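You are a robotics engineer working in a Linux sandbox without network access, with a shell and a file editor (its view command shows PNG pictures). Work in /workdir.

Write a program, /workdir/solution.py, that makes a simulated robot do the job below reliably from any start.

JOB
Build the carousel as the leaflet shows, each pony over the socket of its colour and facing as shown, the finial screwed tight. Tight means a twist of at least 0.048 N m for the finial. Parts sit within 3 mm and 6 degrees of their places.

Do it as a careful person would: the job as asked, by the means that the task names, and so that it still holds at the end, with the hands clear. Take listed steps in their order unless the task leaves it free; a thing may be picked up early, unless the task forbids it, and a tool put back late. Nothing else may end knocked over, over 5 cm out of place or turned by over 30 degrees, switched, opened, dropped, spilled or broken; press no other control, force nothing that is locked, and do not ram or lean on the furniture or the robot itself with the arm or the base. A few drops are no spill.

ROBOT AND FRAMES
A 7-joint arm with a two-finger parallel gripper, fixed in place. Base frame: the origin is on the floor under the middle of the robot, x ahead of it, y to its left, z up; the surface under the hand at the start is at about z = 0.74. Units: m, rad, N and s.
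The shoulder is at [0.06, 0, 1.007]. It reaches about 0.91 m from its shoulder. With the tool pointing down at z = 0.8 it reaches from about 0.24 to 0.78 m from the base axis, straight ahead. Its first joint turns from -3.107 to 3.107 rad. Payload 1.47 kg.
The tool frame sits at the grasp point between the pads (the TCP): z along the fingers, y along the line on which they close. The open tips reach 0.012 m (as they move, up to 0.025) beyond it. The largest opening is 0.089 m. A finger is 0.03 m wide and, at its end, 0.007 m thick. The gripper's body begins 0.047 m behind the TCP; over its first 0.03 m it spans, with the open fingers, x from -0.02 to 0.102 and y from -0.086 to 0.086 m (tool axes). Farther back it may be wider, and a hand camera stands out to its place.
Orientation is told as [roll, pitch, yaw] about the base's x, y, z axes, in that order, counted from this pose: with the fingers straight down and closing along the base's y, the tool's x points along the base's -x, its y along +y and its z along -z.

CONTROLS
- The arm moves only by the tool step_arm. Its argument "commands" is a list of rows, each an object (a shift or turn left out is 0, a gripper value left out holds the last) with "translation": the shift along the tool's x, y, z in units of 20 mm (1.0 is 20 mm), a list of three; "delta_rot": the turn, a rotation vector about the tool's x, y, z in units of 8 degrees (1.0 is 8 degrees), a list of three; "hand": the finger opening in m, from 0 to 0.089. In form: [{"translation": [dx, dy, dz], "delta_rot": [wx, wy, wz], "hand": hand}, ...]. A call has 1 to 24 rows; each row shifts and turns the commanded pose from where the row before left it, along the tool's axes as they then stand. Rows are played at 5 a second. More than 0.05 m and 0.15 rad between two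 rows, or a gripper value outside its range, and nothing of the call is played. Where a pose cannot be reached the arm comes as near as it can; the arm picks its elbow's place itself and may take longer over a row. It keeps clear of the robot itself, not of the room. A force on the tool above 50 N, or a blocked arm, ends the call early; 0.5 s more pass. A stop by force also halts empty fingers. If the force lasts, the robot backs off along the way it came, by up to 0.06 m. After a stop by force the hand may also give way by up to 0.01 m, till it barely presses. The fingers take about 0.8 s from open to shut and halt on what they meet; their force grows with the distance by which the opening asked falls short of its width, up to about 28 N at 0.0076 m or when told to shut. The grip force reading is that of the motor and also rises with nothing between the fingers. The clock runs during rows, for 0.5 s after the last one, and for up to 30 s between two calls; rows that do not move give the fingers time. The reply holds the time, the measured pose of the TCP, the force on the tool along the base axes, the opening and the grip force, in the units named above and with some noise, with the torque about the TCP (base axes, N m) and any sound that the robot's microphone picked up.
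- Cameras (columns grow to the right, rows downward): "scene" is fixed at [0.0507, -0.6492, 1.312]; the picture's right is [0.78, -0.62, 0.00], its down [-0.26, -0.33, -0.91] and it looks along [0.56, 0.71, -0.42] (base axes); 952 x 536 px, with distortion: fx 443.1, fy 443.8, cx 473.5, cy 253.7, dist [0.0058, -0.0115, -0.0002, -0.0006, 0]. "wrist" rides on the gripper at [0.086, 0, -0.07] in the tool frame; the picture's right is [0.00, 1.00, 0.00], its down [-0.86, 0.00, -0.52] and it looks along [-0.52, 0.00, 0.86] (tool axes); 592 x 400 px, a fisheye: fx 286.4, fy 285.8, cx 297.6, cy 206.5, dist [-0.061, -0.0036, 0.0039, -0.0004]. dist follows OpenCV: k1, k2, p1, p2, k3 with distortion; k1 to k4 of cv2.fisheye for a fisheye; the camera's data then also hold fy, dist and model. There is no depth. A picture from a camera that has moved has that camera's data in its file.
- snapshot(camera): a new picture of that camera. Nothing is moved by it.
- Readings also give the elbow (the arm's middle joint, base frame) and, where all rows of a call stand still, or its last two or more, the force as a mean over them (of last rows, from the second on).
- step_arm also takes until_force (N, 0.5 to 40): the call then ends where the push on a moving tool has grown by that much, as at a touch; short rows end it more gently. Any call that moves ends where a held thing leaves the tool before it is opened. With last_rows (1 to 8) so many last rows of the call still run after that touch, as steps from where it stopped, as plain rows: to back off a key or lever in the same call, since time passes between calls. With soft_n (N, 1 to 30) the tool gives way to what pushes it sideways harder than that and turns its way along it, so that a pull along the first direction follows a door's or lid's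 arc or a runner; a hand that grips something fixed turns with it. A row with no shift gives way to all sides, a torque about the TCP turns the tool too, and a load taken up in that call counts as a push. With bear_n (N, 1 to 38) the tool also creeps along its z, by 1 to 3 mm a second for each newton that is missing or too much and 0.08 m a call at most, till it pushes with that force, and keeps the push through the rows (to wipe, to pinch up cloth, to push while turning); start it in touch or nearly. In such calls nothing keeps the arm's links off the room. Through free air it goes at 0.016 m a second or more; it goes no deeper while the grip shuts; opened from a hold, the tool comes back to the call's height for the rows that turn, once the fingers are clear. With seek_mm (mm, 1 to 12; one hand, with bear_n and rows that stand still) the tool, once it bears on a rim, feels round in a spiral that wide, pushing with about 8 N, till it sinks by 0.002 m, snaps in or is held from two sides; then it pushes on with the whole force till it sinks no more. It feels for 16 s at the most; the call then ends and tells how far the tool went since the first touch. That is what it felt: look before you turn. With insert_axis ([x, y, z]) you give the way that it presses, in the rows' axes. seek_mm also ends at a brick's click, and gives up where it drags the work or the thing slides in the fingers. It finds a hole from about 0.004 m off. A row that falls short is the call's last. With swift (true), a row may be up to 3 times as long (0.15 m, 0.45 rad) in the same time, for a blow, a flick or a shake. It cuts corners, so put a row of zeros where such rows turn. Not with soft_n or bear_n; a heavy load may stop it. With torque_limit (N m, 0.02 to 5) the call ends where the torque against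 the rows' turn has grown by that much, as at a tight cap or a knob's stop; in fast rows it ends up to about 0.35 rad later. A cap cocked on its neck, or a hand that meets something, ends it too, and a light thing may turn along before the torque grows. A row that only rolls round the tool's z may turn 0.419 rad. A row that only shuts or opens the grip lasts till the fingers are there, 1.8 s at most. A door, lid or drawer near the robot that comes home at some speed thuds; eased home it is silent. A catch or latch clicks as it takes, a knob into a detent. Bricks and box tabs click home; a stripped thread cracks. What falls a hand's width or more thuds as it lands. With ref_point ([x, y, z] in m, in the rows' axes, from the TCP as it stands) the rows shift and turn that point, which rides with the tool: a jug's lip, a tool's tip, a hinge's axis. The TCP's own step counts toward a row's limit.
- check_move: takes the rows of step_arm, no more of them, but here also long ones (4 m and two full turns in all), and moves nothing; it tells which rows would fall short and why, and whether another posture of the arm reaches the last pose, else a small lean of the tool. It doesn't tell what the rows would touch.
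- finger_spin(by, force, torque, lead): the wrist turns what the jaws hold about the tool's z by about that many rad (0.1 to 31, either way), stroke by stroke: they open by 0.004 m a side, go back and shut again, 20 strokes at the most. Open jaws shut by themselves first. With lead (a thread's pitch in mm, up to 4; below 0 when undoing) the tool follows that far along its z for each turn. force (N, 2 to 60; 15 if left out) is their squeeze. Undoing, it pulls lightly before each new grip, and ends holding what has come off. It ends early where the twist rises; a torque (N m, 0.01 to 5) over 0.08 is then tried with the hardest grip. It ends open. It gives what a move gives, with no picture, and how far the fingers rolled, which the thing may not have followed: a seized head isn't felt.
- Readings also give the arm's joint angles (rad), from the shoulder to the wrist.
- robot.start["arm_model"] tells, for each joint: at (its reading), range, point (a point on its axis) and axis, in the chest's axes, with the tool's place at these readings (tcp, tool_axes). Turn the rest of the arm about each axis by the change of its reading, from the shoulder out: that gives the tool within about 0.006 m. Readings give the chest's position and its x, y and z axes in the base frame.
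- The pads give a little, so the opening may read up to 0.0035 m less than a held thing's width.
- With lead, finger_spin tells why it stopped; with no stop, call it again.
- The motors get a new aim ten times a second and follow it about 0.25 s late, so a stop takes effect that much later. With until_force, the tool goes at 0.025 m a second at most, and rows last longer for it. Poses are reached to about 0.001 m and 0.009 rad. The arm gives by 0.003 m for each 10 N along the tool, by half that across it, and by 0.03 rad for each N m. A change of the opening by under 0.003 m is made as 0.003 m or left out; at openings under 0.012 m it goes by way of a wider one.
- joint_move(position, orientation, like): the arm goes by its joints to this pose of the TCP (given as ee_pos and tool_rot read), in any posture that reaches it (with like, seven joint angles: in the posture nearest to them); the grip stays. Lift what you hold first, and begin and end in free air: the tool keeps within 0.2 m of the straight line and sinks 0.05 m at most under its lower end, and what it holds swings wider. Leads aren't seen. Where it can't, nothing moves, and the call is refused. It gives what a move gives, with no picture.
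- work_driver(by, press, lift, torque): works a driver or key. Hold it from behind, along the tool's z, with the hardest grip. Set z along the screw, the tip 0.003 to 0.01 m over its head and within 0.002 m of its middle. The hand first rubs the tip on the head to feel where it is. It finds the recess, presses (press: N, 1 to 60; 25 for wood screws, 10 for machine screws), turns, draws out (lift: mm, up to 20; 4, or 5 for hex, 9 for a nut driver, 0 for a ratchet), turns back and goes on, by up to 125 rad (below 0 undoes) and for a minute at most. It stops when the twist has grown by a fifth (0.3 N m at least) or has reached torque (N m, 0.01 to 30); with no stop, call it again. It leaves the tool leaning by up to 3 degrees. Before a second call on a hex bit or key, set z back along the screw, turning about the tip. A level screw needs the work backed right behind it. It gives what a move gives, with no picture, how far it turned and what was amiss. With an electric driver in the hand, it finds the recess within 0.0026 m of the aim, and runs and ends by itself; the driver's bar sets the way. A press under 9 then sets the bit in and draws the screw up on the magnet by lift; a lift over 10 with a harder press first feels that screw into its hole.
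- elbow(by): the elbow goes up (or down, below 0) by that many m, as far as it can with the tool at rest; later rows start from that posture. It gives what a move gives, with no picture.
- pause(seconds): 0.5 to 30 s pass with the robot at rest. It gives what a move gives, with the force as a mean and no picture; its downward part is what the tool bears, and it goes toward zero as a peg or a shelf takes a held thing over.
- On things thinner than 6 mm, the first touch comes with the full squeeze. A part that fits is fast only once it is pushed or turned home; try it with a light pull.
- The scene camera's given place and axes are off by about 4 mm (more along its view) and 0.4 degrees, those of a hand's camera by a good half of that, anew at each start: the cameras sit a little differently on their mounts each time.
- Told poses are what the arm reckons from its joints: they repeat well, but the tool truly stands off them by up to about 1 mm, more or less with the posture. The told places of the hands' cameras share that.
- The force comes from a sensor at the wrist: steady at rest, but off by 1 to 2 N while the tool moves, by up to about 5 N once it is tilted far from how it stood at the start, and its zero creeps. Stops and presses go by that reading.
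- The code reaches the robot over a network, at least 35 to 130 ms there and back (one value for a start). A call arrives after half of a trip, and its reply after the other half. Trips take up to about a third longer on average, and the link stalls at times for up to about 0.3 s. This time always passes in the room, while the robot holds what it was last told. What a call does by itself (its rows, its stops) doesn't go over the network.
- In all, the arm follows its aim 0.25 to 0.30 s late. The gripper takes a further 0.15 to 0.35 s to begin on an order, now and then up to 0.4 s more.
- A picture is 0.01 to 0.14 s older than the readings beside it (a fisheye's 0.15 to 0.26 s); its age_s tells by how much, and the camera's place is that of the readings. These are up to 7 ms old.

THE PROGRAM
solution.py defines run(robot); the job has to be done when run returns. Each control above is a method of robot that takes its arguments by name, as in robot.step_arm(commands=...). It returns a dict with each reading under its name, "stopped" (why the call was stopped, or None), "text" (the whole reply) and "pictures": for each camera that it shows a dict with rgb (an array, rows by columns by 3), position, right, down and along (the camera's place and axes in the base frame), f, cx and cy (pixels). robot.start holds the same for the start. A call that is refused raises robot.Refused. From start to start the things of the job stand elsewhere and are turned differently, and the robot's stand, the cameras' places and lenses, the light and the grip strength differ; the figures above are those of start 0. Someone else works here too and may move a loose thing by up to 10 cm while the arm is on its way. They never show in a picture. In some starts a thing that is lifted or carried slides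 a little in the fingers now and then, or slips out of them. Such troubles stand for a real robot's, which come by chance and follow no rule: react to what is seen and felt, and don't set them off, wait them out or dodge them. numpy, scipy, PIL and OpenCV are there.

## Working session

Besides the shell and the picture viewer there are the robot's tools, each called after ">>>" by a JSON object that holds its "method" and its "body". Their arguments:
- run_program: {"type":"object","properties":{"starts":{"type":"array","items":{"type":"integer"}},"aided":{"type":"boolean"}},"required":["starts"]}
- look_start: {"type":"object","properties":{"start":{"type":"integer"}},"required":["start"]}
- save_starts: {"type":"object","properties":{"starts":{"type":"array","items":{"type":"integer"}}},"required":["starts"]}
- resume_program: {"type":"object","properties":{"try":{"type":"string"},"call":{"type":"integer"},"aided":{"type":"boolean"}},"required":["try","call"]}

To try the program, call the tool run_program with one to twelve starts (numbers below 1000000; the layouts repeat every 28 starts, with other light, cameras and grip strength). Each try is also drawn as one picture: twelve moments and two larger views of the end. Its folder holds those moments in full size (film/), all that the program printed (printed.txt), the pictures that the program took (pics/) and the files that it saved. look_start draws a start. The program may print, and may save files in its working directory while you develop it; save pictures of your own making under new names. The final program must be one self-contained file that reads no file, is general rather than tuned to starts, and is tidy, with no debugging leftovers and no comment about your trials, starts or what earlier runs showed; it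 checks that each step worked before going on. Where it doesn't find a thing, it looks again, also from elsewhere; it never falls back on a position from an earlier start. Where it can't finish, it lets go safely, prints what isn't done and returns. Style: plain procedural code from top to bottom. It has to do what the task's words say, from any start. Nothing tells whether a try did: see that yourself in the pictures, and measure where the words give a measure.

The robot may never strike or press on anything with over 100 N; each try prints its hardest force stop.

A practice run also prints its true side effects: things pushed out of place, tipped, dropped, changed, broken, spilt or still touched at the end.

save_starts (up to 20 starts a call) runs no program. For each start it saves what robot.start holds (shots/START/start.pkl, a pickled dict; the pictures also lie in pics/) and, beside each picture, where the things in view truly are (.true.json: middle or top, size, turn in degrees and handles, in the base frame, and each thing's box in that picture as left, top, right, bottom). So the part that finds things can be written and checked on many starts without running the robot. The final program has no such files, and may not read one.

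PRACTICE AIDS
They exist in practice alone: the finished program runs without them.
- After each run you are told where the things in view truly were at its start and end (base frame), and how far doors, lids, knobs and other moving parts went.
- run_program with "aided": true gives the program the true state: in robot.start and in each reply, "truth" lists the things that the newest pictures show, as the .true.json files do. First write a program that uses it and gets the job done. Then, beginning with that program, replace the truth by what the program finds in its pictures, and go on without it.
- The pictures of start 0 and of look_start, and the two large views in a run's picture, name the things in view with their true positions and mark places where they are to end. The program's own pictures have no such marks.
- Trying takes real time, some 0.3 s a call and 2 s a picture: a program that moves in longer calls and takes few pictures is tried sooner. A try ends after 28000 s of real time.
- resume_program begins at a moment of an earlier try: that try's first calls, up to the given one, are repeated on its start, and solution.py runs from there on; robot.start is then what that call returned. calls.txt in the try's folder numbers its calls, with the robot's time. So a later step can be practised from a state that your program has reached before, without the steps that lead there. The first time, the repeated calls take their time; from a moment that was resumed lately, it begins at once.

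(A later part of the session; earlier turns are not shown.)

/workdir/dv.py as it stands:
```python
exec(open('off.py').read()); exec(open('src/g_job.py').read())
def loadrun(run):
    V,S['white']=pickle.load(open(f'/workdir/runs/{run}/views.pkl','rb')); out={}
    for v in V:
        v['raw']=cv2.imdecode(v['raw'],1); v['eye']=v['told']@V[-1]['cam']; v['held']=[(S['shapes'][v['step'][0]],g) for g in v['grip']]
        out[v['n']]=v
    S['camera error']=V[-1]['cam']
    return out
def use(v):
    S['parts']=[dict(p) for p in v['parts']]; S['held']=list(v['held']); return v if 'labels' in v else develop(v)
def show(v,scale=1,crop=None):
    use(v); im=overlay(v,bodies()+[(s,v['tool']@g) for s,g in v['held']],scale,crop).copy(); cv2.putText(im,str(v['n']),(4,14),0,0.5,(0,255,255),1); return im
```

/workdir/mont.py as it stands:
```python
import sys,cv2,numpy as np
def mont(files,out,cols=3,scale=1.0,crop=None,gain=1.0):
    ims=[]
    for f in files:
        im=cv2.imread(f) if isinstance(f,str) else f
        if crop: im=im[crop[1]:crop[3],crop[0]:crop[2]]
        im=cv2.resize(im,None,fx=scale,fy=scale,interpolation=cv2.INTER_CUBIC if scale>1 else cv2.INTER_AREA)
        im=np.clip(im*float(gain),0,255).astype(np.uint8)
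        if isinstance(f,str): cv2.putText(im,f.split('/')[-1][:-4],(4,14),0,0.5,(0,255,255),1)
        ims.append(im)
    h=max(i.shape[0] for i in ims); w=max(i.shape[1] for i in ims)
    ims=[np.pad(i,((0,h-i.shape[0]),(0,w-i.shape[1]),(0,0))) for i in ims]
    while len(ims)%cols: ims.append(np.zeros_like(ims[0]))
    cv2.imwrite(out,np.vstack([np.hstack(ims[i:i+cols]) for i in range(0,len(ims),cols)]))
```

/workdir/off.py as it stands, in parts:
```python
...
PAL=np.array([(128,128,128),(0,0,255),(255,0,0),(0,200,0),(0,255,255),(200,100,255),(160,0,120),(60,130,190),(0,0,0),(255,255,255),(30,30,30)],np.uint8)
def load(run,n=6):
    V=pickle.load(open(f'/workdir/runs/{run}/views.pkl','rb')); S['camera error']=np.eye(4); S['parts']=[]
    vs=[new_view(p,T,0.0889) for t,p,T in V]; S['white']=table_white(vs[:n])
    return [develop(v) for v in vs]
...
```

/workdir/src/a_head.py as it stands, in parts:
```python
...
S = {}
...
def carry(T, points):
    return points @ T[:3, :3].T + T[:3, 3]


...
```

>>> {"method": "run_program", "body": {"starts": [0,2,9,16], "aided": true}}

```text
start 0: the program ran to its end; ended at 979 s after 487 calls; force stops 0; side effects: none; picture: runs/012_start0/film.png
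truly, at the start (base frame, m): carousel foot middle [0.475, -0.046, 0.84], turned 177.0 degrees; bearing ring middle [0.643, 0.067, 0.744], turned 26.0 degrees; carousel deck middle [0.656, 0.293, 0.757], turned 166.0 degrees; carousel pole middle [0.582, -0.204, 0.797], turned -97.0 degrees; short bead middle [0.467, -0.373, 0.746], turned 71.0 degrees; wooden pony middle [0.324, -0.283, 0.768], turned 97.0 degrees; carousel pole middle [0.577, -0.247, 0.797], turned -97.0 degrees; long bead middle [0.644, -0.204, 0.754], turned -9.0 degrees; wooden pony middle [0.616, -0.084, 0.768], turned -61.0 degrees; carousel pole middle [0.571, -0.291, 0.797], turned -97.0 degrees; short bead middle [0.395, -0.327, 0.746], turned 172.0 degrees; wooden pony middle [0.297, -0.126, 0.768], turned 118.0 degrees; carousel pole middle [0.566, -0.335, 0.797], turned -97.0 degrees; long bead middle [0.271, -0.273, 0.754], turned -180.0 degrees; wooden pony middle [0.707, -0.388, 0.768], turned 44.0 degrees; striped column middle [0.512, 0.252, 0.781], turned -144.0 degrees
truly, at the end (base frame, m): carousel foot middle [0.473, -0.047, 0.84], turned 177.0 degrees; carousel deck middle [0.473, -0.047, 0.783], turned 25.0 degrees; carousel pole middle [0.423, -0.068, 0.827], turned -80.0 degrees; short bead middle [0.525, -0.024, 0.793], turned 80.0 degrees; wooden pony middle [0.324, -0.283, 0.768], turned 97.0 degrees; carousel pole middle [0.45, 0.004, 0.827], turned -81.0 degrees; long bead middle [0.45, 0.003, 0.801], turned -94.0 degrees; wooden pony middle [0.616, -0.084, 0.768], turned -61.0 degrees; carousel pole middle [0.524, -0.024, 0.827], turned -23.0 degrees; short bead middle [0.423, -0.07, 0.793], turned 84.0 degrees; wooden pony middle [0.297, -0.126, 0.768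], turned 118.0 degrees; carousel pole middle [0.497, -0.098, 0.827], turned -81.0 degrees; long bead middle [0.497, -0.099, 0.801], turned -174.0 degrees; wooden pony middle [0.707, -0.388, 0.768], turned 44.0 degrees; striped column middle [0.512, 0.252, 0.781], turned -144.0 degrees; striped canopy middle [0.357, 0.335, 0.765], turned -85.0 degrees
ring: the fingers missed it
purple pony: there is no way to take it
purple pony: there is no way to take it
purple pony: there is no way to take it
purple pony: there is no way to take it
purple pony: there is no way to take it
purple pony: there is no way to take it
Not mounted: purple pony, pink pony, green pony, yellow pony, column, roof, finial

start 2: the program ran to its end; ended at 1514 s after 948 calls; force stops 0; side effects: none; picture: runs/012_start2/film.png
truly, at the start (base frame, m): carousel foot middle [0.337, 0.371, 0.84], turned -45.0 degrees; bearing ring middle [0.228, 0.27, 0.744], turned -87.0 degrees; carousel deck middle [0.262, 0.564, 0.757], turned -46.0 degrees; carousel pole middle [0.54, 0.36, 0.797], turned -54.0 degrees; short bead middle [0.486, 0.502, 0.746], turned 32.0 degrees; wooden pony middle [0.568, 0.032, 0.768], turned 123.0 degrees; carousel pole middle [0.565, 0.324, 0.797], turned -54.0 degrees; long bead middle [0.602, 0.395, 0.754], turned 103.0 degrees; wooden pony middle [0.413, 0.172, 0.768], turned -38.0 degrees; carousel pole middle [0.591, 0.289, 0.797], turned -54.0 degrees; short bead middle [0.684, 0.304, 0.746], turned -40.0 degrees; wooden pony middle [0.434, 0.527, 0.768], turned 44.0 degrees; carousel pole middle [0.617, 0.253, 0.797], turned -54.0 degrees; long bead middle [0.735, 0.231, 0.754], turned 38.0 degrees; wooden pony middle [0.393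, 0.094, 0.768], turned 19.0 degrees; striped column middle [0.338, 0.742, 0.781], turned 155.0 degrees
truly, at the end (base frame, m): carousel foot middle [0.366, 0.308, 0.84], turned -45.0 degrees; carousel deck middle [0.366, 0.308, 0.783], turned -142.0 degrees; carousel pole middle [0.407, 0.342, 0.827], turned -18.0 degrees; short bead middle [0.322, 0.274, 0.793], turned -50.0 degrees; wooden pony middle [0.568, 0.032, 0.768], turned 123.0 degrees; carousel pole middle [0.4, 0.264, 0.827], turned -63.0 degrees; long bead middle [0.401, 0.264, 0.801], turned -138.0 degrees; wooden pony middle [0.413, 0.172, 0.768], turned -38.0 degrees; carousel pole middle [0.322, 0.274, 0.827], turned 27.0 degrees; short bead middle [0.478, 0.345, 0.749], turned -133.0 degrees; wooden pony middle [0.434, 0.527, 0.768], turned 44.0 degrees; carousel pole middle [0.331, 0.352, 0.827], turned 4.0 degrees; long bead middle [0.332, 0.352, 0.801], turned 177.0 degrees; wooden pony middle [0.393, 0.094, 0.768], turned 19.0 degrees; striped column middle [0.338, 0.742, 0.781], turned 155.0 degrees; striped canopy middle [0.068, 0.665, 0.765], turned 144.0 degrees
ring: it is not on its seat
long bead: it finds no way in
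long bead: it is not on its seat
long bead: it is not on its seat
short bead: it is not on its seat
short bead: there is no way to take it
short bead: there is no way to take it
short bead: there is no way to take it
short bead: there is no way to take it
short bead: there is no way to take it
Not mounted: short bead, purple pony, pink pony, green pony, yellow pony, column, roof, finial

start 9: the program ran to its end; ended at 1045 s after 499 calls; force stops 0; side effects: none; picture: runs/012_start9/film.png
truly, at the start (base frame, m): carousel foot middle [0.437, 0.382, 0.84], turned 140.0 degrees; bearing ring middle [0.171, 0.44, 0.744], turned -17.0 degrees; carousel deck middle [0.29, 0.718, 0.757], turned 161.0 degrees; carousel pole middle [0.582, 0.436, 0.797], turned -45.0 degrees; short bead middle [0.473, 0.188, 0.746], turned 7.0 degrees; wooden pony middle [0.669, 0.516, 0.768], turned 26.0 degrees; carousel pole middle [0.614, 0.405, 0.797], turned -45.0 degrees; long bead middle [0.754, 0.446, 0.754], turned 113.0 degrees; wooden pony middle [0.677, 0.194, 0.768], turned -81.0 degrees; carousel pole middle [0.645, 0.374, 0.797], turned -45.0 degrees; short bead middle [0.402, 0.61, 0.746], turned 169.0 degrees; wooden pony middle [0.551, 0.582, 0.768], turned 38.0 degrees; carousel pole middle [0.676, 0.343, 0.797], turned -45.0 degrees; long bead middle [0.496, 0.264, 0.754], turned 174.0 degrees; wooden pony middle [0.365, 0.254, 0.768], turned 134.0 degrees; striped column middle [0.416, 0.546, 0.781], turned 150.0 degrees
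truly, at the end (base frame, m): carousel foot middle [0.436, 0.381, 0.84], turned 140.0 degrees; carousel deck middle [0.436, 0.382, 0.783], turned -72.0 degrees; carousel pole middle [0.419, 0.435, 0.827], turned -131.0 degrees; short bead middle [0.419, 0.435, 0.793], turned 46.0 degrees; wooden pony middle [0.669, 0.516, 0.768], turned 26.0 degrees; carousel pole middle [0.489, 0.399, 0.827], turned -56.0 degrees; long bead middle [0.383, 0.364, 0.801], turned 9.0 degrees; wooden pony middle [0.677, 0.194, 0.768], turned -81.0 degrees; carousel pole middle [0.453, 0.328, 0.827], turned -16.0 degrees; short bead middle [0.453, 0.328, 0.793], turned -134.0 degrees; wooden pony middle [0.551, 0.582, 0.768], turned 38.0 degrees; carousel pole middle [0.383, 0.364, 0.827], turned -105.0 degrees; long bead middle [0.489, 0.399, 0.801], turned -141.0 degrees; wooden pony middle [0.385, 0.361, 0.829], turned -72.0 degrees; striped column middle [0.416, 0.546, 0.781], turned 150.0 degrees; striped canopy middle [0.028, 0.651, 0.765], turned -42.0 degrees
pink pony: there is no way to take it
pink pony: there is no way to take it
pink pony: there is no way to take it
pink pony: there is no way to take it
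pink pony: there is no way to take it
pink pony: there is no way to take it
Not mounted: pink pony, green pony, yellow pony, column, roof, finial

start 16: the program ran to its end; ended at 1098 s after 652 calls; force stops 0; side effects: none; picture: runs/012_start16/film.png
truly, at the start (base frame, m): carousel foot middle [0.332, 0.431, 0.84], turned -46.0 degrees; bearing ring middle [0.018, 0.437, 0.744], turned -105.0 degrees; carousel deck middle [0.149, 0.583, 0.757], turned -17.0 degrees; carousel pole middle [0.427, 0.331, 0.797], turned -34.0 degrees; short bead middle [0.591, 0.295, 0.746], turned -152.0 degrees; wooden pony middle [0.531, 0.116, 0.768], turned 170.0 degrees; carousel pole middle [0.463, 0.306, 0.797], turned -34.0 degrees; long bead middle [0.461, 0.55, 0.754], turned -14.0 degrees; wooden pony middle [0.115, 0.37, 0.768], turned 176.0 degrees; carousel pole middle [0.5, 0.282, 0.797], turned -34.0 degrees; short bead middle [0.41, 0.535, 0.746], turned -108.0 degrees; wooden pony middle [0.411, 0.17, 0.768], turned -88.0 degrees; carousel pole middle [0.536, 0.257, 0.797], turned -34.0 degrees; long bead middle [0.341, 0.593, 0.754], turned -116.0 degrees; wooden pony middle [0.408, 0.059, 0.768], turned 122.0 degrees; striped column middle [0.175, 0.763, 0.781], turned -133.0 degrees
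truly, at the end (base frame, m): carousel foot middle [0.333, 0.43, 0.84], turned -46.0 degrees; carousel deck middle [0.333, 0.43, 0.783], turned 102.0 degrees; wooden pony middle [0.278, 0.416, 0.829], turned -78.0 degrees; short bead middle [0.344, 0.375, 0.793], turned -47.0 degrees; wooden pony middle [0.347, 0.376, 0.813], turned 10.0 degrees; long bead middle [0.278, 0.419, 0.801], turned -136.0 degrees; striped canopy middle [0.332, 0.43, 0.908], turned -78.0 degrees; finial middle [0.224, 0.229, 0.754], turned -101.0 degrees; pole stand middle [0.481, 0.294, 0.752], turned -34.0 degrees
finial: there is no clear way
finial: there is no clear way
finial: there is no clear way
finial: there is no clear way
finial: there is no clear way
finial: there is no clear way
Not mounted: finial
```

```bash
cd /workdir && cut -c1-230 runs/012_start16/log.txt | awk '/STEP purple/,0' | head -70; grep -A8 "STEP purple" runs/012_start0/log.txt | head -24 | cut -c1-400
```

```text
STEP purple pony 0 #324 t=537 real=412
  plan tilt -15 slide 0 org (-12 0 60) j7 (-1.3 -0.6) 1.3s
  #334 measure purple pony True 0.80 293 d (-0.0 0.4 0.0) 0.8 err(-1.0 -0.1 0.0) tilt 0/0.0 dyaw 0
  #344 hold 0.61/0.65 107 d (0.3 -0.3 0.1) (0.0 0.3 -0.0) w 15.9 err(-1.0 0.1 -0.9) tilt 0/0.4 dyaw 0
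  #344 measure base True 0.90 232 d (-0.1 0.1 -0.0) -0.1 err(-1.6 0.3 0.5) tilt 0/0.0
  #354 measure base True 0.87 225 d (0.2 -0.3 -0.0) 0.6 err(-1.3 0.0 0.5) tilt 0/0.0
  #354 confirm 0.95 112 d (0.3 -0.3 -1.1) yaw -1.1 err(-0.4 -0.1 -0.6) tilt 0/0.1 dyaw -1
STEP pink pony 1 #354 t=588 real=453
  plan tilt -5 slide 0 org (-20 0 57) j7 (-2.6 -2.1) 1.4s
  #360 measure pink pony True 0.78 144 d (-0.1 -0.0 0.0) -0.3 err(-0.1 0.7 0.0) tilt 0/0.0 dyaw 0
  #370 hold 0.67/0.78 95 d (-0.3 -0.1 -1.6) (0.0 -2.5 -0.0) w 15.9 err(-1.6 0.4 1.7) tilt 0/2.6 dyaw -0
  #370 measure base True 0.95 223 d (-0.2 -0.1 -0.0) -0.3 err(-1.5 -0.0 0.5) tilt 0/0.0
  #374 step 6 3 at (299 481 840) e (0.1 0.1 3.3) F (-0.2 0.0 0.6) w 15.9  stopped in row 6: the force on
  #380 measure base True 0.91 223 d (-0.2 -0.6 0.0) -0.2 err(-1.7 -0.7 0.5) tilt 0/0.0
  #380 confirm 0.89 109 d (0.8 0.4 -1.4) yaw -0.7 err(-0.5 -0.6 -0.8) tilt 0/0.2 dyaw -1
STEP green pony 2 #380 t=635 real=493
  plan tilt -10 slide 0 org (-17 0 53) j7 (-1.2 2.3) 1.6s
  #385 measure green pony True 0.75 146 d (0.3 0.1 0.0) -0.2 err(-0.8 0.2 0.0) tilt 0/0.0 dyaw -0
  #396 hold 0.55/0.56 91 d (-0.6 0.3 -0.1) (-0.0 -0.9 0.0) w 15.9 err(-1.0 -0.2 0.3) tilt 0/0.8 dyaw -0
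  #396 measure base True 0.89 211 d (0.1 0.2 -0.0) -0.0 err(-1.6 -0.4 0.5) tilt 0/0.0
  #400 step 6 3 at (281 396 850) e (-0.2 1.3 2.0) F (0.2 0.5 0.9) w 15.9  stopped in row 6: the force on
  #407 measure base True 0.93 204 d (0.1 0.2 0.0) -0.0 err(-1.5 -0.2 0.5) tilt 0/0.0
  #407 confirm 0.94 113 d (-0.4 0.7 -0.9) yaw -0.6 err(-1.5 0.8 -0.3) tilt 0/0.2 dyaw -1
STEP yellow pony 3 #407 t=688 real=547
  plan tilt -5 slide 0 org (-20 0 57) j7 (1.7 0.6) 1.8s
  #414 measure yellow pony True 0.77 145 d (0.3 0.1 0.0) -0.7 err(-0.6 0.4 0.0) tilt 0/0.0 dyaw 0
  #425 hold 0.72/0.72 70 d (-1.6 -0.0 -1.2) (0.0 -1.8 -0.0) w 15.9 err(-1.4 -0.1 0.6) tilt 1/1.8 dyaw -0
  #425 measure base True 0.86 199 d (0.1 0.1 -0.0) 0.5 err(-1.3 -0.2 0.5) tilt 0/0.0
  #429 step 6 3 at (367 380 839) e (0.9 0.3 2.2) F (0.0 0.4 0.9) w 15.9  stopped in row 6: the force on
  #435 measure base True 0.84 204 d (-0.4 0.5 0.0) 1.5 err(-1.7 0.3 0.5) tilt 0/0.0
  #435 confirm 0.82 109 d (-0.2 -0.2 -0.4) yaw -2.2 err(-1.3 -0.2 0.2) tilt 0/0.0 dyaw -0
STEP column None #435 t=737 real=601
  plan tilt 25 slide 15 org (-30 0 80) j7 (0.3 2.3) 2.0s
  #442 measure column True 0.89 85 d (-0.1 1.1 0.0) -0.5 err(-1.1 0.2 0.6) tilt 0/0.0
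  #452 hold 0.72/0.86 155 d (-6.7 0.3 2.5) (-0.0 -1.9 0.1) w 30.5 err(-2.3 3.1 -4.2) tilt 1/2.0
  #452 measure base True 0.73 125 d (0.2 -0.1 0.0) 0.0 err(-1.5 0.2 0.5) tilt 0/0.0
  #454 step 9 4 at (329 435 1027) e (0.2 0.2 4.6) F (-0.9 0.3 0.9) w 30.5  stopped in row 9: the force on
  #457 step 9 4 at (330 435 1027) e (-0.2 0.2 4.5) F (-0.8 0.2 0.6) w 30.5  stopped in row 9: the force on
  #460 step 9 4 at (330 437 1027) e (0.3 0.3 4.4) F (-0.6 0.4 0.6) w 30.5  stopped in row 9: the force on
  #471 measure base True 0.86 170 d (0.2 -0.1 0.0) -0.0 err(-1.4 0.1 0.5) tilt 0/0.0
  #471 confirm 0.91 82 d (-0.1 -0.1 -1.0) yaw -85.1 err(-1.5 0.9 -0.5) tilt 0/0.1
STEP roof None #471 t=802 real=675
  plan tilt 10 slide 0 org (-7 0 55) j7 (-0.1 0.0) 1.1s
  #477 measure roof True 0.98 522 d (0.6 -0.1 -0.0) -0.2 
  #487 hold 0.92/0.92 495 d (-0.5 -0.2 0.3) (-0.0 -0.3 -0.0) w 28.9 
  #487 measure base False 0.00 0 d (0.0 0.0 0.0) 0.0 err(-1.4 0.1 0.5) tilt 0/0.0
  #491 step 6 3 at (331 428 939) e (0.6 0.1 3.3) F (-0.2 0.1 0.3) w 28.9  stopped in row 6: the force on
  #497 measure base True 0.90 78 d (0.0 0.4 0.0) -1.8 err(-1.4 0.6 0.5) tilt 0/0.0
  #497 confirm 0.98 474 d (0.0 0.2 -0.3) yaw -58.0 
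STEP finial None #497 t=848 real=716
  plan none 0.1s
  stageplan tilt -20 slide 0 org (9 0 27) j7 (-0.0 -0.0) 1.6s
!!! #502 finial there is no clear way
STEP finial None #502 t=857 real=725
  #527 search ~base 0.52 | ~rack 0.94 | ~finial 0.79
STEP finial None #527 t=895 real=746
  plan none 0.0s
  stageplan tilt -20 slide 0 org (9 0 27) j7 (-0.0 -0.0) 1.9s
!!! #532 finial there is no clear way
STEP finial None #532 t=904 real=755
  #557 search ~base 0.54 | ~rack 0.94 | ~finial 0.80
STEP finial None #557 t=942 real=777
  plan none 0.0s
  stageplan tilt -20 slide 0 org (9 -0 27) j7 (-0.0 0.0) 1.7s
!!! #562 finial there is no clear way
STEP finial None #562 t=952 real=785
  #587 search ~base 0.55 | ~rack 0.93 | ~finial 0.80
STEP finial None #587 t=992 real=808
  plan none 0.0s
  stageplan tilt -20 slide 0 org (9 0 27) j7 (-0.0 0.0) 1.7s
STEP purple pony 0 #359 t=628 real=480
  plan none 0.7s
  stageplan none 3.1s
  stageplan none 3.0s
  stageplan none 3.0s
  stageplan none 3.0s
  stageplan none 3.2s
  stageplan none 3.0s
  stageplan none 3.1s
--
STEP purple pony 0 #359 t=628 real=508
  #383 search ~base 0.61 | ~roof 0.86 | ~rack 0.93 | ~column 0.73 | ~purple 0.86 | ~pink p 0.88 | ~green  0.88 | ~yellow 0.85 | ~finial 0.83
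STEP purple pony 0 #383 t=687 real=539
  plan none 0.7s
  stageplan none 3.6s
  stageplan none 3.3s
  stageplan none 3.5s
  stageplan none 4.0s
  stageplan none 3.2s
  stageplan none 3.4s
  stageplan none 3.5s
--
STEP purple pony 0 #383 t=687 real=570
  #409 search ~base 0.62 | ~roof 0.86 | ~rack 0.91 | ~column 0.73 | ~purple 0.85 | ~pink p 0.88 | ~green  0.88 | ~yellow 0.85 | ~finial 0.81
```

```bash
cd /workdir && head -14 runs/012_start0/log.txt | cut -c1-250; echo; sed -n 4,22p runs/012_start2/log.txt | cut -c1-200; awk '/STEP long bead 0/,0' runs/012_start2/log.txt | grep -v "search\|measure base" | cut -c1-170 | awk '/stopped in row/{n++; if(n>2)next} !/stopped in row/{n=0} {print}' | head -75
```

```text
  #25 search foot 0.95 | roof 0.84 | deck 0.83 | leaflet 0.55 | full ra 0.75 | column 0.60 | purple  0.85 | pink po 0.80 | green p 0.89 | yellow  0.79 | finial 0.84 | long be 0.81 | short b 0.84 | long be 0.68 | short b 0.79 | ring 0.65
cam (1.8 -0.9 -1.6) (-1.7 2.5 -2.1)
  #54 measure deck True 0.87 828 d (-0.8 -0.5 -0.1) -0.1 err(0.4 0.1 -0.1) tilt 0/0.0
  #54 measure foot True 1.00 468 d (0.1 0.4 0.0) 0.0 err(0.2 -0.2 0.6) tilt 0/0.0
STEP ring None #54 t=97 real=64
  plan tilt -40 slide 0 org (12 0 25) j7 (0.9 -0.2) 4.4s
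  #65 measure ring True 0.63 177 d (0.6 0.3 -0.0) 0.0 err(17.0 87.9 0.0) tilt 0/0.0
!!! #68 ring the fingers missed it
STEP ring None #68 t=128 real=83
  #93 search ~foot 0.96 | ~roof 0.84 | ~deck 0.85 | ~rack 0.95 | ~column 0.64 | ~purple 0.87 | ~pink p 0.87 | ~green  0.89 | ~yellow 0.84 | ~finial 0.83 | ~long b 0.85 | ~short  0.86 | ~long b 0.85 | ~short  0.74 | ~ring 0.00 | ~pole 0.70 | ~pole 0.6
STEP ring None #93 t=163 real=104
  plan tilt -40 slide 0 org (12 -0 25) j7 (-0.8 -0.2) 2.7s
  #103 measure ring True 0.92 180 d (1.1 1.5 -0.2) 0.0 err(0.4 0.7 -0.1) tilt 0/0.0
  #113 hold 0.36/0.49 0 d (4.7 0.1 6.7) (-0.0 -1.1 0.0) w 37.8 err(0.3 0.0 -8.2) tilt 0/1.0

  #56 measure foot True 0.99 468 d (-0.3 0.1 0.0) -0.0 err(0.4 -1.0 0.6) tilt 0/0.0
STEP ring None #56 t=99 real=65
  plan tilt -40 slide 0 org (12 0 25) j7 (-0.4 -0.4) 3.7s
  #66 measure ring True 0.94 177 d (-1.1 1.2 -0.1) 0.0 err(0.1 0.3 -0.1) tilt 0/0.0
  #76 hold 0.00/0.39 0 d (3.9 -0.0 6.5) (0.0 -2.2 -0.0) w 38.0 err(0.1 -0.5 -7.2) tilt 0/2.3
  #76 measure foot False 0.02 52 d (-0.0 -0.0 -0.0) -0.0 err(-29.6 60.0 0.6) tilt 0/0.0
  #87 measure foot False 0.02 117 d (0.9 -4.6 0.0) -0.0 err(-28.7 55.4 0.6) tilt 0/0.0
  #87 confirm 0.00 44 d (0.0 0.0 0.0) yaw -14.9 err(29.4 -54.0 18.1) tilt 0/0.0
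  #91 measure foot False 0.03 118 d (8.7 -9.4 0.0) 0.0 err(-20.9 50.6 0.6) tilt 0/0.0
  #91 confirm 0.00 44 d (0.0 0.0 0.0) yaw -14.9 err(29.4 -54.0 18.1) tilt 0/0.0
  #96 measure foot False 0.02 117 d (3.5 -9.7 0.0) -0.0 err(-26.1 50.3 0.6) tilt 0/0.0
  #96 confirm 0.00 44 d (0.0 0.0 0.0) yaw -14.9 err(29.4 -54.0 18.1) tilt 0/0.0
!!! #96 ring it is not on its seat
STEP ring None #96 t=166 real=106
  #100 measure foot False 0.02 118 d (-3.7 -8.6 0.0) 0.0 err(-33.4 51.4 0.6) tilt 0/0.0
  #100 confirm 0.00 44 d (0.0 0.0 0.0) yaw 0.0 err(29.4 -54.0 18.1) tilt 0/0.0
  #104 measure foot False 0.02 117 d (1.1 -12.2 0.0) -0.0 err(-28.6 47.8 0.6) tilt 0/0.0
  #104 confirm 0.00 44 d (0.0 0.0 0.0) yaw 0.0 err(29.4 -54.0 18.1) tilt 0/0.0
  #109 measure foot False 0.07 117 d (1.9 -5.2 -0.0) 0.0 err(-27.7 54.8 0.6) tilt 0/0.0
STEP long bead 0 #311 t=499 real=363
  plan tilt 15 slide 30 org (-4 -0 28) j7 (-0.6 1.8) 3.1s
  #316 measure long bead True 1.00 47 d (0.7 2.0 0.0) 0.0 err(0.9 -0.6 0.0) tilt 0/0.0
  #326 hold 0.28/0.82 38 d (-0.1 0.2 4.0) (-0.0 5.3 -0.0) w 18.5 err(-0.5 0.2 -3.5) tilt 0/5.2
  #328 step 9 4 at (338 356 907) e (0.7 0.2 4.0) F (-0.2 0.1 0.5) w 18.5  stopped in row 9: the force on
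  #331 step 9 4 at (340 355 906) e (0.2 -0.8 3.8) F (-0.2 0.2 0.7) w 18.5  stopped in row 9: the force on
!!! #380 long bead it finds no way in
STEP long bead 0 #380 t=602 real=500
  #386 hold 0.61/0.61 38 d (0.2 -0.2 0.2) (0.0 0.1 0.0) w 18.5 err(-0.4 0.9 -3.9) tilt 6/0.2
  #388 step 12 3 at (517 204 770) e (0.1 -0.8 2.9) F (-0.2 0.0 0.1) w 18.5  stopped in row 12: the force o
STEP long bead 0 #415 t=650 real=534
  plan tilt 0 slide 30 org (0 0 33) j7 (-0.1 1.6) 3.3s
  #422 measure long bead True 1.00 52 d (0.2 1.2 0.0) 0.0 err(0.5 -0.6 0.0) tilt 0/0.0
  #432 hold 0.41/0.50 55 d (0.6 0.2 0.5) (-0.0 0.3 0.0) w 18.8 err(0.9 -0.8 -0.6) tilt 0/0.1
  #434 step 9 4 at (336 354 911) e (0.2 0.8 7.7) F (-0.3 0.3 0.8) w 18.8  stopped in row 7: the force on
  #437 step 9 4 at (338 354 911) e (0.2 -0.2 7.7) F (-0.4 0.3 0.8) w 18.8  stopped in row 7: the force on
  #466 confirm 0.00 36 d (0.0 0.0 0.0) yaw -59.6 err(-4.6 -95.6 51.6) tilt 90/0.0
  #470 confirm 0.00 36 d (0.0 0.0 0.0) yaw -59.6 err(-4.0 -95.2 51.6) tilt 90/0.0
  #474 confirm 0.00 36 d (0.0 0.0 0.0) yaw -59.6 err(-4.5 -95.0 51.6) tilt 90/0.0
!!! #474 long bead it is not on its seat
STEP long bead 0 #474 t=741 real=628
  #478 confirm 0.00 36 d (0.0 0.0 0.0) yaw -0.0 err(-4.6 -95.5 51.6) tilt 90/0.0
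  #482 confirm 0.00 36 d (0.0 0.0 0.0) yaw -0.0 err(-4.3 -95.0 51.6) tilt 90/0.0
  #486 confirm 0.00 36 d (0.0 0.0 0.0) yaw -0.0 err(-4.7 -95.2 51.5) tilt 90/0.0
STEP long bead 0 #511 t=796 real=663
  plan tilt 60 slide 0 org (-14 0 30) j7 (-0.4 2.6) 2.0s
  #520 measure long bead True 0.96 112 d (-0.1 1.4 -0.0) 10.1 err(0.2 -0.4 0.3) tilt 90/90.0
  #531 hold 0.07/0.49 42 d (0.4 0.0 1.4) (-0.0 -1.8 0.0) w 17.5 err(0.8 -1.3 0.8) tilt 180/1.9
  #533 step 9 4 at (315 364 905) e (-0.0 -0.4 8.6) F (-0.3 0.5 0.6) w 17.5  stopped in row 6: the force on
  #536 step 9 4 at (318 365 904) e (0.7 0.6 8.2) F (-0.4 0.8 0.7) w 17.5  stopped in row 6: the force on
  #579 confirm 0.00 36 d (0.0 0.0 0.0) yaw 90.2 err(75.5 -13.1 51.6) tilt 90/0.0
  #583 confirm 0.00 36 d (0.0 0.0 0.0) yaw 90.2 err(75.4 -12.9 51.6) tilt 90/0.0
  #587 confirm 0.00 36 d (0.0 0.0 0.0) yaw 90.2 err(75.0 -12.9 51.6) tilt 90/0.0
!!! #587 long bead it is not on its seat
STEP long bead 0 #587 t=910 real=795
  #591 confirm 0.00 36 d (0.0 0.0 0.0) yaw -0.0 err(75.1 -13.2 51.6) tilt 90/0.0
  #595 confirm 0.00 35 d (0.0 0.0 0.0) yaw -0.0 err(75.5 -12.9 51.6) tilt 90/0.0
  #599 confirm 0.00 35 d (0.0 0.0 0.0) yaw -0.0 err(75.2 -12.6 51.6) tilt 90/0.0
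STEP long bead 0 #624 t=965 real=828
  plan tilt 45 slide 0 org (-6 0 33) j7 (-0.5 2.5) 1.9s
  #634 measure long bead True 0.94 88 d (-0.9 0.9 0.0) -154.1 err(-0.4 -0.5 0.3) tilt 90/90.0
  #645 hold 0.41/0.70 48 d (-3.9 0.2 4.9) (-0.0 -5.8 0.0) w 17.5 err(2.0 -1.9 -6.3) tilt 1/5.7
  #648 step 16 8 at (318 368 894) e (-0.1 0.3 71.2) F (0.2 0.4 -0.6) w 17.5  stopped in row 4: the force on
  #655 confirm 0.86 36 d (-0.2 -0.0 -0.2) yaw 105.4 err(0.4 -1.0 -0.6) tilt 0/0.0
STEP short bead 1 #655 t=1021 real=880
  plan tilt 0 slide 30 org (-0 0 27) j7 (-1.1 0.5) 2.8s
  #660 measure short bead True 0.95 41 d (-0.8 0.5 0.0) -0.0 err(0.3 -0.7 -0.0) tilt 0/0.0
  #670 hold 0.19/0.43 38 d (0.0 0.2 2.0) (-0.0 0.8 -0.0) w 18.8 err(-0.2 -0.9 -1.4) tilt 0/0.7
  #681 confirm 0.82 28 d (-0.0 -0.4 -1.0) yaw -59.7 err(-0.0 -0.4 -1.5) tilt 0/0.0
STEP long bead 2 #681 t=1067 real=916
  plan tilt 5 slide 30 org (-1 0 29) j7 (0.6 -1.1) 2.9s
  #688 measure long bead True 1.00 51 d (0.7 0.9 0.0) -0.0 err(1.1 -1.2 -0.0) tilt 0/0.0
  #698 hold 0.62/0.63 51 d (-0.2 -0.0 -0.1) (-0.0 -0.0 0.0) w 18.8 err(0.4 0.1 0.5) tilt 0/0.2
  #700 step 9 4 at (399 260 906) e (0.5 0.4 7.9) F (0.4 0.3 0.2) w 18.8  stopped in row 7: the force on
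  #703 step 9 4 at (401 260 906) e (0.2 0.2 8.0) F (0.2 0.3 0.0) w 18.8  stopped in row 7: the force on
  #753 confirm 0.97 35 d (0.5 0.1 -1.3) yaw 60.1 err(0.5 -0.4 -1.7) tilt 0/0.1
STEP short bead 3 #753 t=1169 real=1053
  plan tilt 10 slide 30 org (-2 0 28) j7 (0.0 -2.3) 2.3s
  #758 measure short bead True 0.87 39 d (-0.4 0.9 -0.0) 0.0 err(0.4 -0.8 -0.0) tilt 0/0.0
  #768 hold 0.89/0.89 37 d (0.4 -0.2 0.3) (0.0 0.2 0.0) w 17.5 err(-0.2 0.0 -0.4) tilt 0/0.3
  #770 step 9 4 at (420 333 905) e (0.5 -0.1 7.4) F (0.2 0.4 0.3) w 17.5  stopped in row 7: the force on
  #773 step 9 4 at (421 334 906) e (-0.0 0.5 7.7) F (0.2 0.3 0.4) w 17.5  stopped in row 7: the force on
  #799 confirm 0.00 27 d (0.0 0.0 0.0) yaw 0.5 err(9.3 77.6 -8.5) tilt 0/0.0
  #803 confirm 0.00 28 d (0.0 0.0 0.0) yaw 0.5 err(9.5 76.7 -8.5) tilt 0/0.0
  #807 confirm 0.00 27 d (0.0 0.0 0.0) yaw 0.5 err(9.5 77.7 -8.5) tilt 0/0.0
!!! #807 short bead it is not on its seat
STEP short bead 3 #807 t=1251 real=1155
  #811 confirm 0.00 28 d (0.0 0.0 0.0) yaw 0.0 err(9.5 77.3 -8.5) tilt 0/0.0
  #815 confirm 0.00 27 d (0.0 0.0 0.0) yaw 0.0 err(9.2 77.3 -8.5) tilt 0/0.0
  #819 confirm 0.00 27 d (0.0 0.0 0.0) yaw 0.0 err(9.3 77.9 -8.5) tilt 0/0.0
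STEP short bead 3 #844 t=1303 real=1184
  plan none 1.8s
  stageplan none 0.9s
  stageplan none 0.9s
  stageplan none 0.9s
```

```bash
cd /workdir && grep -h -A12 "STEP pole" runs/012_start2/log.txt | grep "confirm\|hold\|stopped" | cut -c1-130; sed -i "s/^exec(open('off.py').read()); exec(open('src\/g_job.py').read())/exec(open('off.py').read()); exec(open('src\/g_job.py').read()); exec(open('src\/h_build.py').read())/" dv.py; cat > t8.py <<'E'
exec(open('dv.py').read())
V=loadrun('012_start2')
ims=[show(V[n],2,(190,90,410,330)) for n in (326,432,531,698,768,76)]
mont(ims,'v/a.png',3)
E
python3 t8.py
```

```text
  #221 hold 0.99/0.99 76 d (-0.7 0.1 -0.2) (-0.0 -0.3 -0.0) w 7.9 err(0.9 -0.2 0.1) tilt 0/0.3
  #224 step 5 3 at (339 356 875) e (0.0 0.9 2.1) F (-0.1 0.1 0.4) w 7.9  stopped in row 5: the force on
  #230 confirm 0.85 59 d (0.1 0.1 -0.8) yaw -30.1 err(0.7 -1.0 -0.8) tilt 0/0.4
  #245 hold 0.78/0.78 90 d (-0.8 0.5 -0.3) (-0.1 -0.4 -0.0) w 7.9 err(1.4 0.0 0.1) tilt 0/0.3
  #255 confirm 0.59 58 d (-0.0 0.1 -1.0) yaw -105.0 err(0.5 -1.1 -1.0) tilt 0/0.3
  #272 hold 0.96/0.96 80 d (0.0 0.9 0.1) (-0.2 -0.0 0.0) w 7.9 err(0.8 -1.0 -0.6) tilt 0/0.2
  #275 step 5 3 at (395 258 876) e (0.2 -0.3 1.7) F (-0.2 0.0 0.7) w 7.9  stopped in row 5: the force on
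  #281 confirm 0.92 60 d (0.1 0.1 -0.8) yaw 90.4 err(0.6 -1.2 -0.8) tilt 0/0.2
  #296 hold 0.51/0.85 67 d (-3.7 0.3 -2.4) (-0.0 -1.4 -0.0) w 7.9 err(2.3 2.7 2.0) tilt 0/1.5
  #298 step 9 4 at (415 336 877) e (-0.3 -0.0 11.1) F (-0.2 0.1 0.7) w 7.9  stopped in row 5: the force on
  #301 step 9 4 at (418 337 877) e (0.5 0.4 11.0) F (-0.1 0.4 0.6) w 7.9  stopped in row 5: the force on
  #305 step 5 3 at (416 338 865) e (-0.1 0.1 4.4) F (0.1 0.4 0.7) w 7.9  stopped in row 4: the force on
  #311 confirm 0.93 45 d (0.2 -0.1 -3.0) yaw 30.1 err(2.1 -0.1 -3.0) tilt 0/1.9
```

View /workdir/v/a.png

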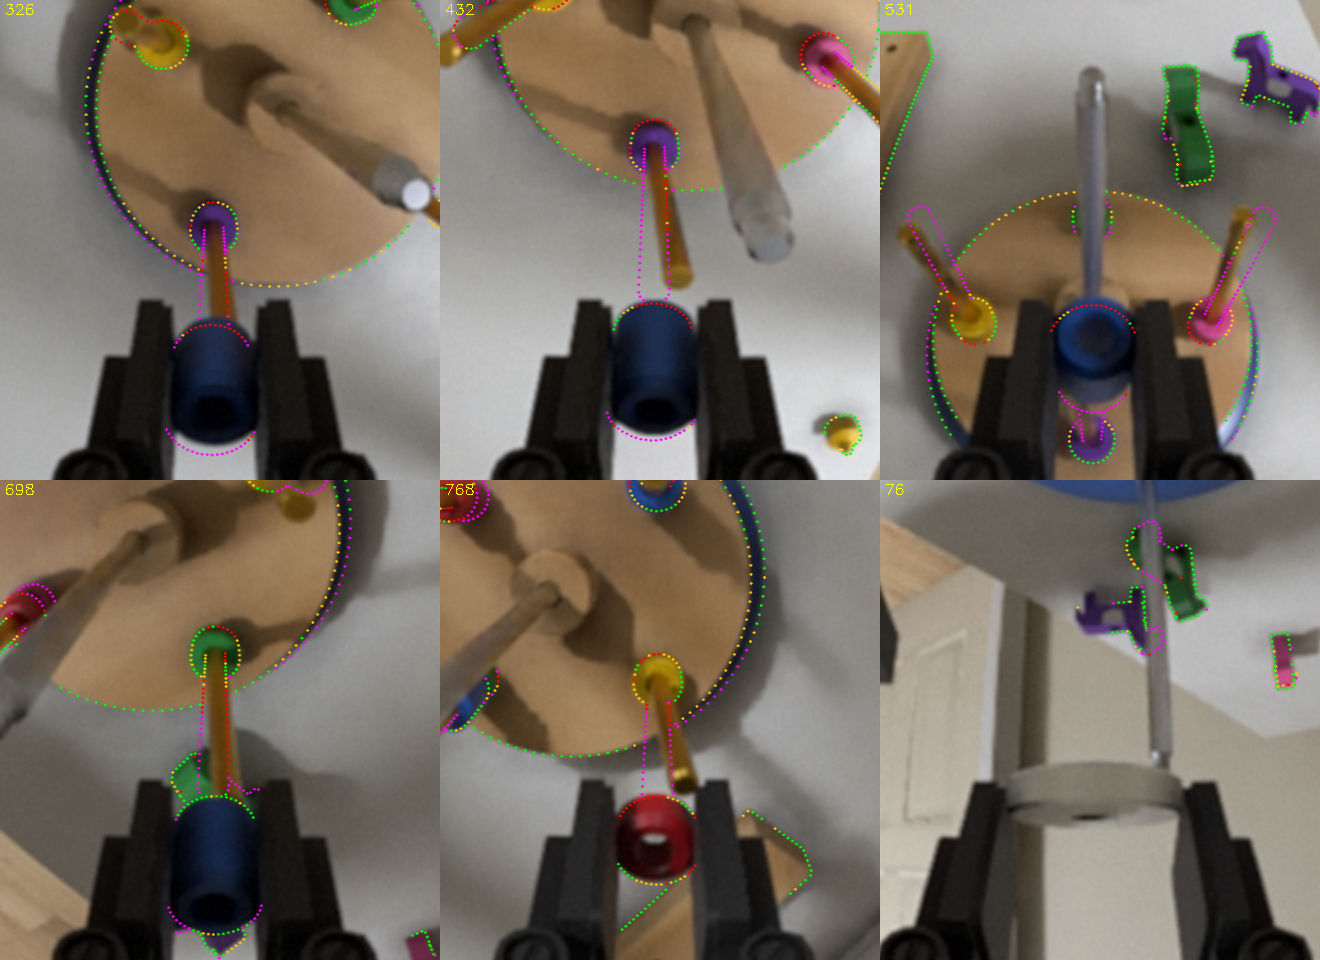

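```bash
cd /workdir && cat > t9.py <<'E'
import pickle,sys,numpy as np
for run in sys.argv[1:]:
  V,_=pickle.load(open(f'runs/{run}/views.pkl','rb')); last=None
  print(run)
  for v in V:
    t=v['truth']; f=[x for x in t if 'deck' in x['name'] and x['centre'][2]>0.77]
    if not f: continue
    P=[x for x in t if x['name']=='carousel pole' and x['centre'][2]>0.81]
    key=(f[0]['tilt'],max([x['tilt'] for x in P]+[0]))
    if key!=last: print(v['n'],v['step'],'deck',f[0]['tilt'],f[0]['centre'],f[0]['yaw'],[(x['tilt'],round(1000*np.hypot(*(np.array(x['centre'])-f[0]['centre'])[:2]),1),x['centre'][2]) for x in P])
    last=key
E
python3 t9.py 012_start2 012_start0 012_start9 012_start16 | sed 's/np.float64//g' | cut -c1-190 | head -50
```

```text
012_start2
193 ('deck', None) deck 1 [0.365, 0.307, 0.972] -151.0 []
205 ('deck', None) deck 0 [0.366, 0.308, 0.783] -151.0 []
281 ('pole', 2) deck 0 [0.366, 0.308, 0.783] -150.0 [(0, (55.6), 0.827), (4, (55.9), 0.827), (4, (59.1), 0.827)]
386 ('long bead', 0) deck 0 [0.367, 0.308, 0.783] -147.0 [(5, (58.0), 0.827), (1, (56.3), 0.827), (0, (56.3), 0.827), (5, (53.6), 0.827)]
466 ('long bead', 0) deck 0 [0.367, 0.308, 0.783] -138.0 [(4, (57.3), 0.827), (0, (56.6), 0.827), (4, (53.1), 0.827), (4, (55.4), 0.827)]
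579 ('long bead', 0) deck 0 [0.367, 0.308, 0.783] -145.0 [(5, (52.8), 0.827), (0, (56.9), 0.827), (5, (56.1), 0.827), (0, (56.6), 0.827)]
753 ('long bead', 2) deck 0 [0.367, 0.308, 0.783] -150.0 [(4, (56.3), 0.827), (0, (55.6), 0.827), (0, (56.4), 0.827), (0, (56.1), 0.827)]
012_start0
144 ('deck', None) deck 2 [0.473, -0.048, 0.966] 24.0 []
155 ('deck', None) deck 0 [0.473, -0.047, 0.783] 24.0 []
228 ('pole', 2) deck 0 [0.473, -0.048, 0.783] 25.0 [(1, (55.9), 0.827), (0, (56.4), 0.827), (0, (56.4), 0.827)]
280 ('long bead', 0) deck 0 [0.473, -0.047, 0.783] 25.0 [(0, (56.4), 0.827), (0, (55.9), 0.827), (0, (55.9), 0.827), (0, (56.4), 0.827)]
359 ('short bead', 3) deck 0 [0.473, -0.047, 0.783] 25.0 [(3, (54.2), 0.827), (0, (55.9), 0.827), (0, (55.9), 0.827), (0, (56.4), 0.827)]
012_start9
109 ('deck', None) deck 0 [0.436, 0.38, 0.972] -70.0 []
147 ('pole', 0) deck 0 [0.436, 0.382, 0.783] -71.0 [(1, (56.0), 0.827)]
173 ('pole', 1) deck 0 [0.436, 0.382, 0.783] -71.0 [(0, (56.0), 0.827), (0, (56.0), 0.827)]
197 ('pole', 2) deck 0 [0.435, 0.381, 0.783] -72.0 [(0, (56.0), 0.827), (4, (54.8), 0.827), (0, (55.7), 0.827)]
249 ('long bead', 0) deck 0 [0.436, 0.381, 0.783] -72.0 [(0, (56.6), 0.827), (0, (56.0), 0.827), (5, (58.0), 0.827), (0, (56.6), 0.827)]
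282 ('short bead', 1) deck 0 [0.435, 0.382, 0.783] -71.0 [(0, (56.0), 0.827), (0, (56.0), 0.827), (0, (56.3), 0.827), (0, (56.0), 0.827)]
368 ('purple pony', 0) deck 0 [0.436, 0.382, 0.783] -72.0 [(0, (55.7), 0.827), (0, (55.7), 0.827), (0, (56.6), 0.827), (1, (56.0), 0.827)]
012_start16
107 ('deck', None) deck 0 [0.333, 0.428, 0.972] 100.0 []
143 ('pole', 0) deck 0 [0.332, 0.43, 0.783] 100.0 [(1, (56.9), 0.827)]
167 ('pole', 1) deck 0 [0.332, 0.429, 0.783] 100.0 [(0, (55.7), 0.827), (0, (56.9), 0.827)]
380 ('pink pony', 1) deck 0 [0.333, 0.429, 0.783] 100.0 [(0, (55.7), 0.827), (0, (55.7), 0.827), (1, (56.7), 0.827), (0, (55.9), 0.827)]
435 ('yellow pony', 3) deck 0 [0.333, 0.43, 0.783] 102.0 [(0, (56.1), 0.827), (0, (56.1), 0.827), (0, (56.3), 0.827), (0, (55.1), 0.827)]
```

```bash
cd /workdir && cat >> dv.py <<'E'
def f1(v,k=1000,n=1): return '('+' '.join('%.*f'%(n,x*k) for x in np.ravel(v))+')'
def truth_err(v,kind,T):
    kind=kind.replace('base','foot'); c=np.vstack([p['points'] for p in S['shapes'][kind]]); c=carry(T,(c.min(0)+c.max(0))/2)
    o=[t for t in v['truth'] or [] if kind.split()[-1].replace('roof','canopy') in t['name'] and 'stand' not in t['name']]
    if not o: return None,None
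    t=min(o,key=lambda t:np.linalg.norm(t['centre']-c)); return c-t['centre'],t
E
cat > t10.py <<'E'
exec(open('dv.py').read())
for run in sys.argv[1:]:
    V,_=pickle.load(open(f'runs/{run}/views.pkl','rb')); out=[]
    for v in V:
        if v['grip']:
            e,t=truth_err(v,v['step'][0],v['tool']@v['grip'][0])
            if t: out.append('%d %s %s t%d'%(v['n'],v['step'][0][:6],f1(v['tool'][:3,:3].T@e,n=0) if np.abs(e).max()>0.0017 else 'ok',t['tilt']))
    print(run,' | '.join(out))
E
python3 t10.py 012_start0 012_start2 012_start9 012_start16
cat > t8.py <<'E'
exec(open('dv.py').read())
ims=[]
for run,ns in (('012_start2',(311,326,432,768)),('012_start9',(249,)),('012_start0',(359,))):
  V=loadrun(run)
  for n in ns:
    v=use(V[n]); c=np.s_[60:300,180:420]
    ims.append(np.vstack([np.clip(v['rgb'][c]*1.3,0,255).astype(np.uint8)[:,:,::-1],PAL[v['labels'][c]]]))
mont(ims,'v/a.png',6)
E
python3 t8.py
```

```text
012_start0 113 ring ok t0 | 144 deck (-4 -1 -5) t2 | 170 pole ok t0 | 194 pole ok t0 | 218 pole ok t0 | 245 pole ok t0 | 270 long b ok t0 | 295 short  ok t0 | 321 long b ok t0 | 349 short  ok t0
012_start2 76 ring ok t0 | 155 ring ok t0 | 193 deck ok t1 | 221 pole ok t0 | 245 pole ok t0 | 272 pole ok t0 | 296 pole (6 0 0) t0 | 326 long b ok t0 | 386 long b (-2 1 4) t6 | 432 long b ok t0 | 531 long b ok t180 | 645 long b ok t1 | 670 short  ok t0 | 698 long b ok t0 | 768 short  ok t0
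012_start9 75 ring ok t0 | 109 deck ok t0 | 137 pole ok t0 | 163 pole ok t0 | 188 pole ok t0 | 212 pole ok t0 | 238 long b ok t0 | 265 short  ok t0 | 298 long b ok t0 | 324 short  ok t0 | 351 purple ok t0
012_start16 74 ring (3 0 -2) t0 | 107 deck (2 0 -1) t0 | 134 pole ok t0 | 158 pole ok t0 | 184 pole ok t0 | 210 pole ok t0 | 235 long b ok t0 | 261 short  ok t1 | 287 long b ok t0 | 313 short  (1 -0 2) t1 | 344 purple ok t0 | 370 pink p ok t0 | 396 green  ok t0 | 425 yellow ok t1 | 452 column ok t1
```

View /workdir/v/a.png

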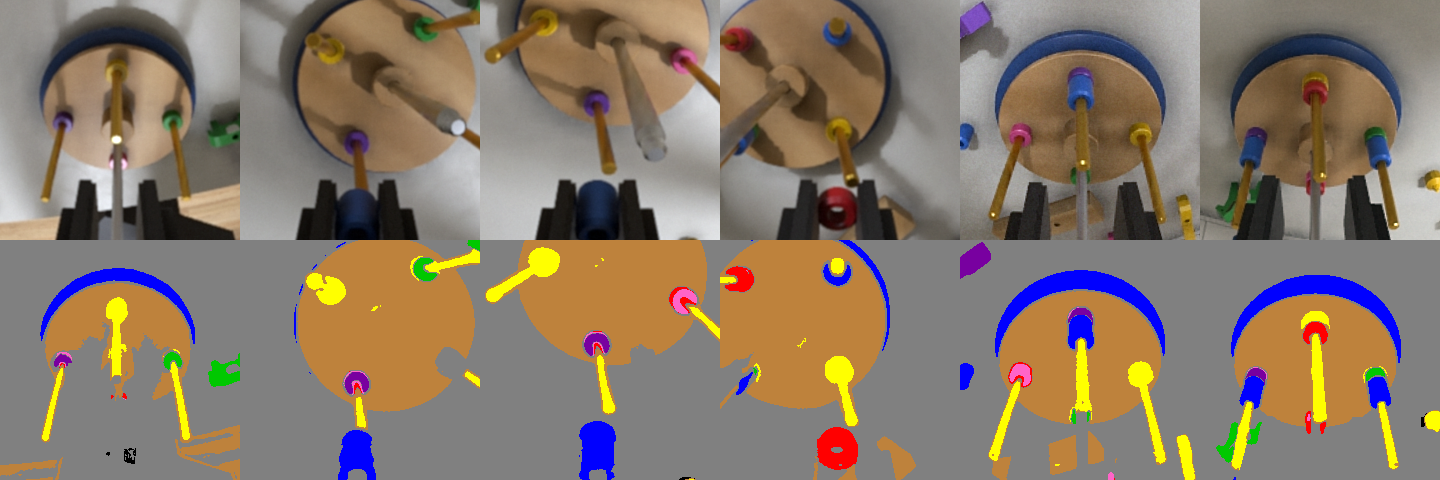

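```bash
cd /workdir && grep -A4 "STEP pole 3" runs/012_start2/log.txt | cut -c1-150; grep -A9 "STEP deck" runs/012_start0/log.txt | cut -c1-150; cat > t8.py <<'E'
exec(open('dv.py').read())
ims=[]
for run,ns in (('012_start2',(272,296)),('012_start0',(144,))):
  V=loadrun(run)
  for n in ns:
    v=V[n]; ims.append(show(v,2,(190,70,410,330))); T=v['tool']@v['grip'][0]; e,t=truth_err(v,v['step'][0],T); print(n,f1(e),t['size'],t['foot_top_z'],t['tilt'],v['tool'][2,:3])
    p=V[max(k for k in V if k<n)]; print([ (x['centre'],x['tilt']) for x in p['truth'] if x['name'].endswith(v['step'][0])], p['tool'][:3,3]*1000)
mont(ims,'v/a.png',3)
E
python3 t8.py
```

```text
STEP pole 3 #281 t=461 real=323
  plan tilt 0 slide 0 org (0 0 91) j7 (0.0 -0.3) 1.4s
  #286 measure pole True 0.85 59 d (4.9 3.7 -0.0) 0.0 err(5.5 2.8 -0.0) tilt 0/0.0
  #296 hold 0.51/0.85 67 d (-3.7 0.3 -2.4) (-0.0 -1.4 -0.0) w 7.9 err(2.3 2.7 2.0) tilt 0/1.5
  #296 measure base True 0.66 250 d (0.1 -0.4 0.0) -0.0 err(0.4 -1.0 0.5) tilt 0/0.0
STEP deck None #124 t=226 real=143
  plan tilt -40 slide 0 org (17 -0 37) j7 (-1.1 -0.1) 1.7s
  #133 measure deck True 0.84 578 d (-0.4 -0.5 0.3) 0.0 err(0.9 -0.3 0.2) tilt 0/0.0
  #144 hold 0.06/0.55 331 d (3.4 0.5 4.4) (4.5 -1.9 5.6) w 30.4 err(0.4 0.1 0.3) tilt 2/2.0
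  #144 measure foot True 0.98 51 d (-0.4 0.0 0.0) -0.0 err(-0.2 -0.6 0.6) tilt 0/0.0
  #155 measure foot True 0.89 71 d (0.1 0.3 0.0) -0.0 err(-0.2 -0.3 0.6) tilt 0/0.0
  #155 confirm 0.85 219 d (-0.6 0.2 -0.9) yaw -82.5 err(-0.8 -0.0 -0.7) tilt 0/0.1
STEP pole 0 #155 t=284 real=190
  plan tilt 5 slide 0 org (-8 -0 100) j7 (0.6 0.8) 1.3s
  #160 measure pole True 0.84 50 d (0.9 0.2 -0.0) -0.0 err(0.6 -0.2 -0.0) tilt 0/0.0
272 (1.1 -0.3 -0.5) [0.008, 0.008, 0.104] [0.802, 0.906] 0 [-0. -0. -1.]
[([0.54, 0.359, 0.797], 0), ([0.566, 0.324, 0.797], 0), ([0.318, 0.28, 0.827], 0), ([0.339, 0.357, 0.827], 0)] [566.  322.6 906.6]
296 (3.3 4.9 -0.4) [0.008, 0.008, 0.104] [0.801, 0.905] 0 [-0.  0. -1.]
[([0.54, 0.359, 0.797], 0), ([0.394, 0.26, 0.827], 0), ([0.316, 0.283, 0.827], 4), ([0.338, 0.36, 0.827], 4)] [540.3 358.  894.9]
144 (0.1 0.6 5.8) [0.157, 0.157, 0.034] [0.946, 0.986] 2 [-0.65  0.   -0.76]
[([0.656, 0.293, 0.757], 0)] [649.7 300.6 838.5]
```

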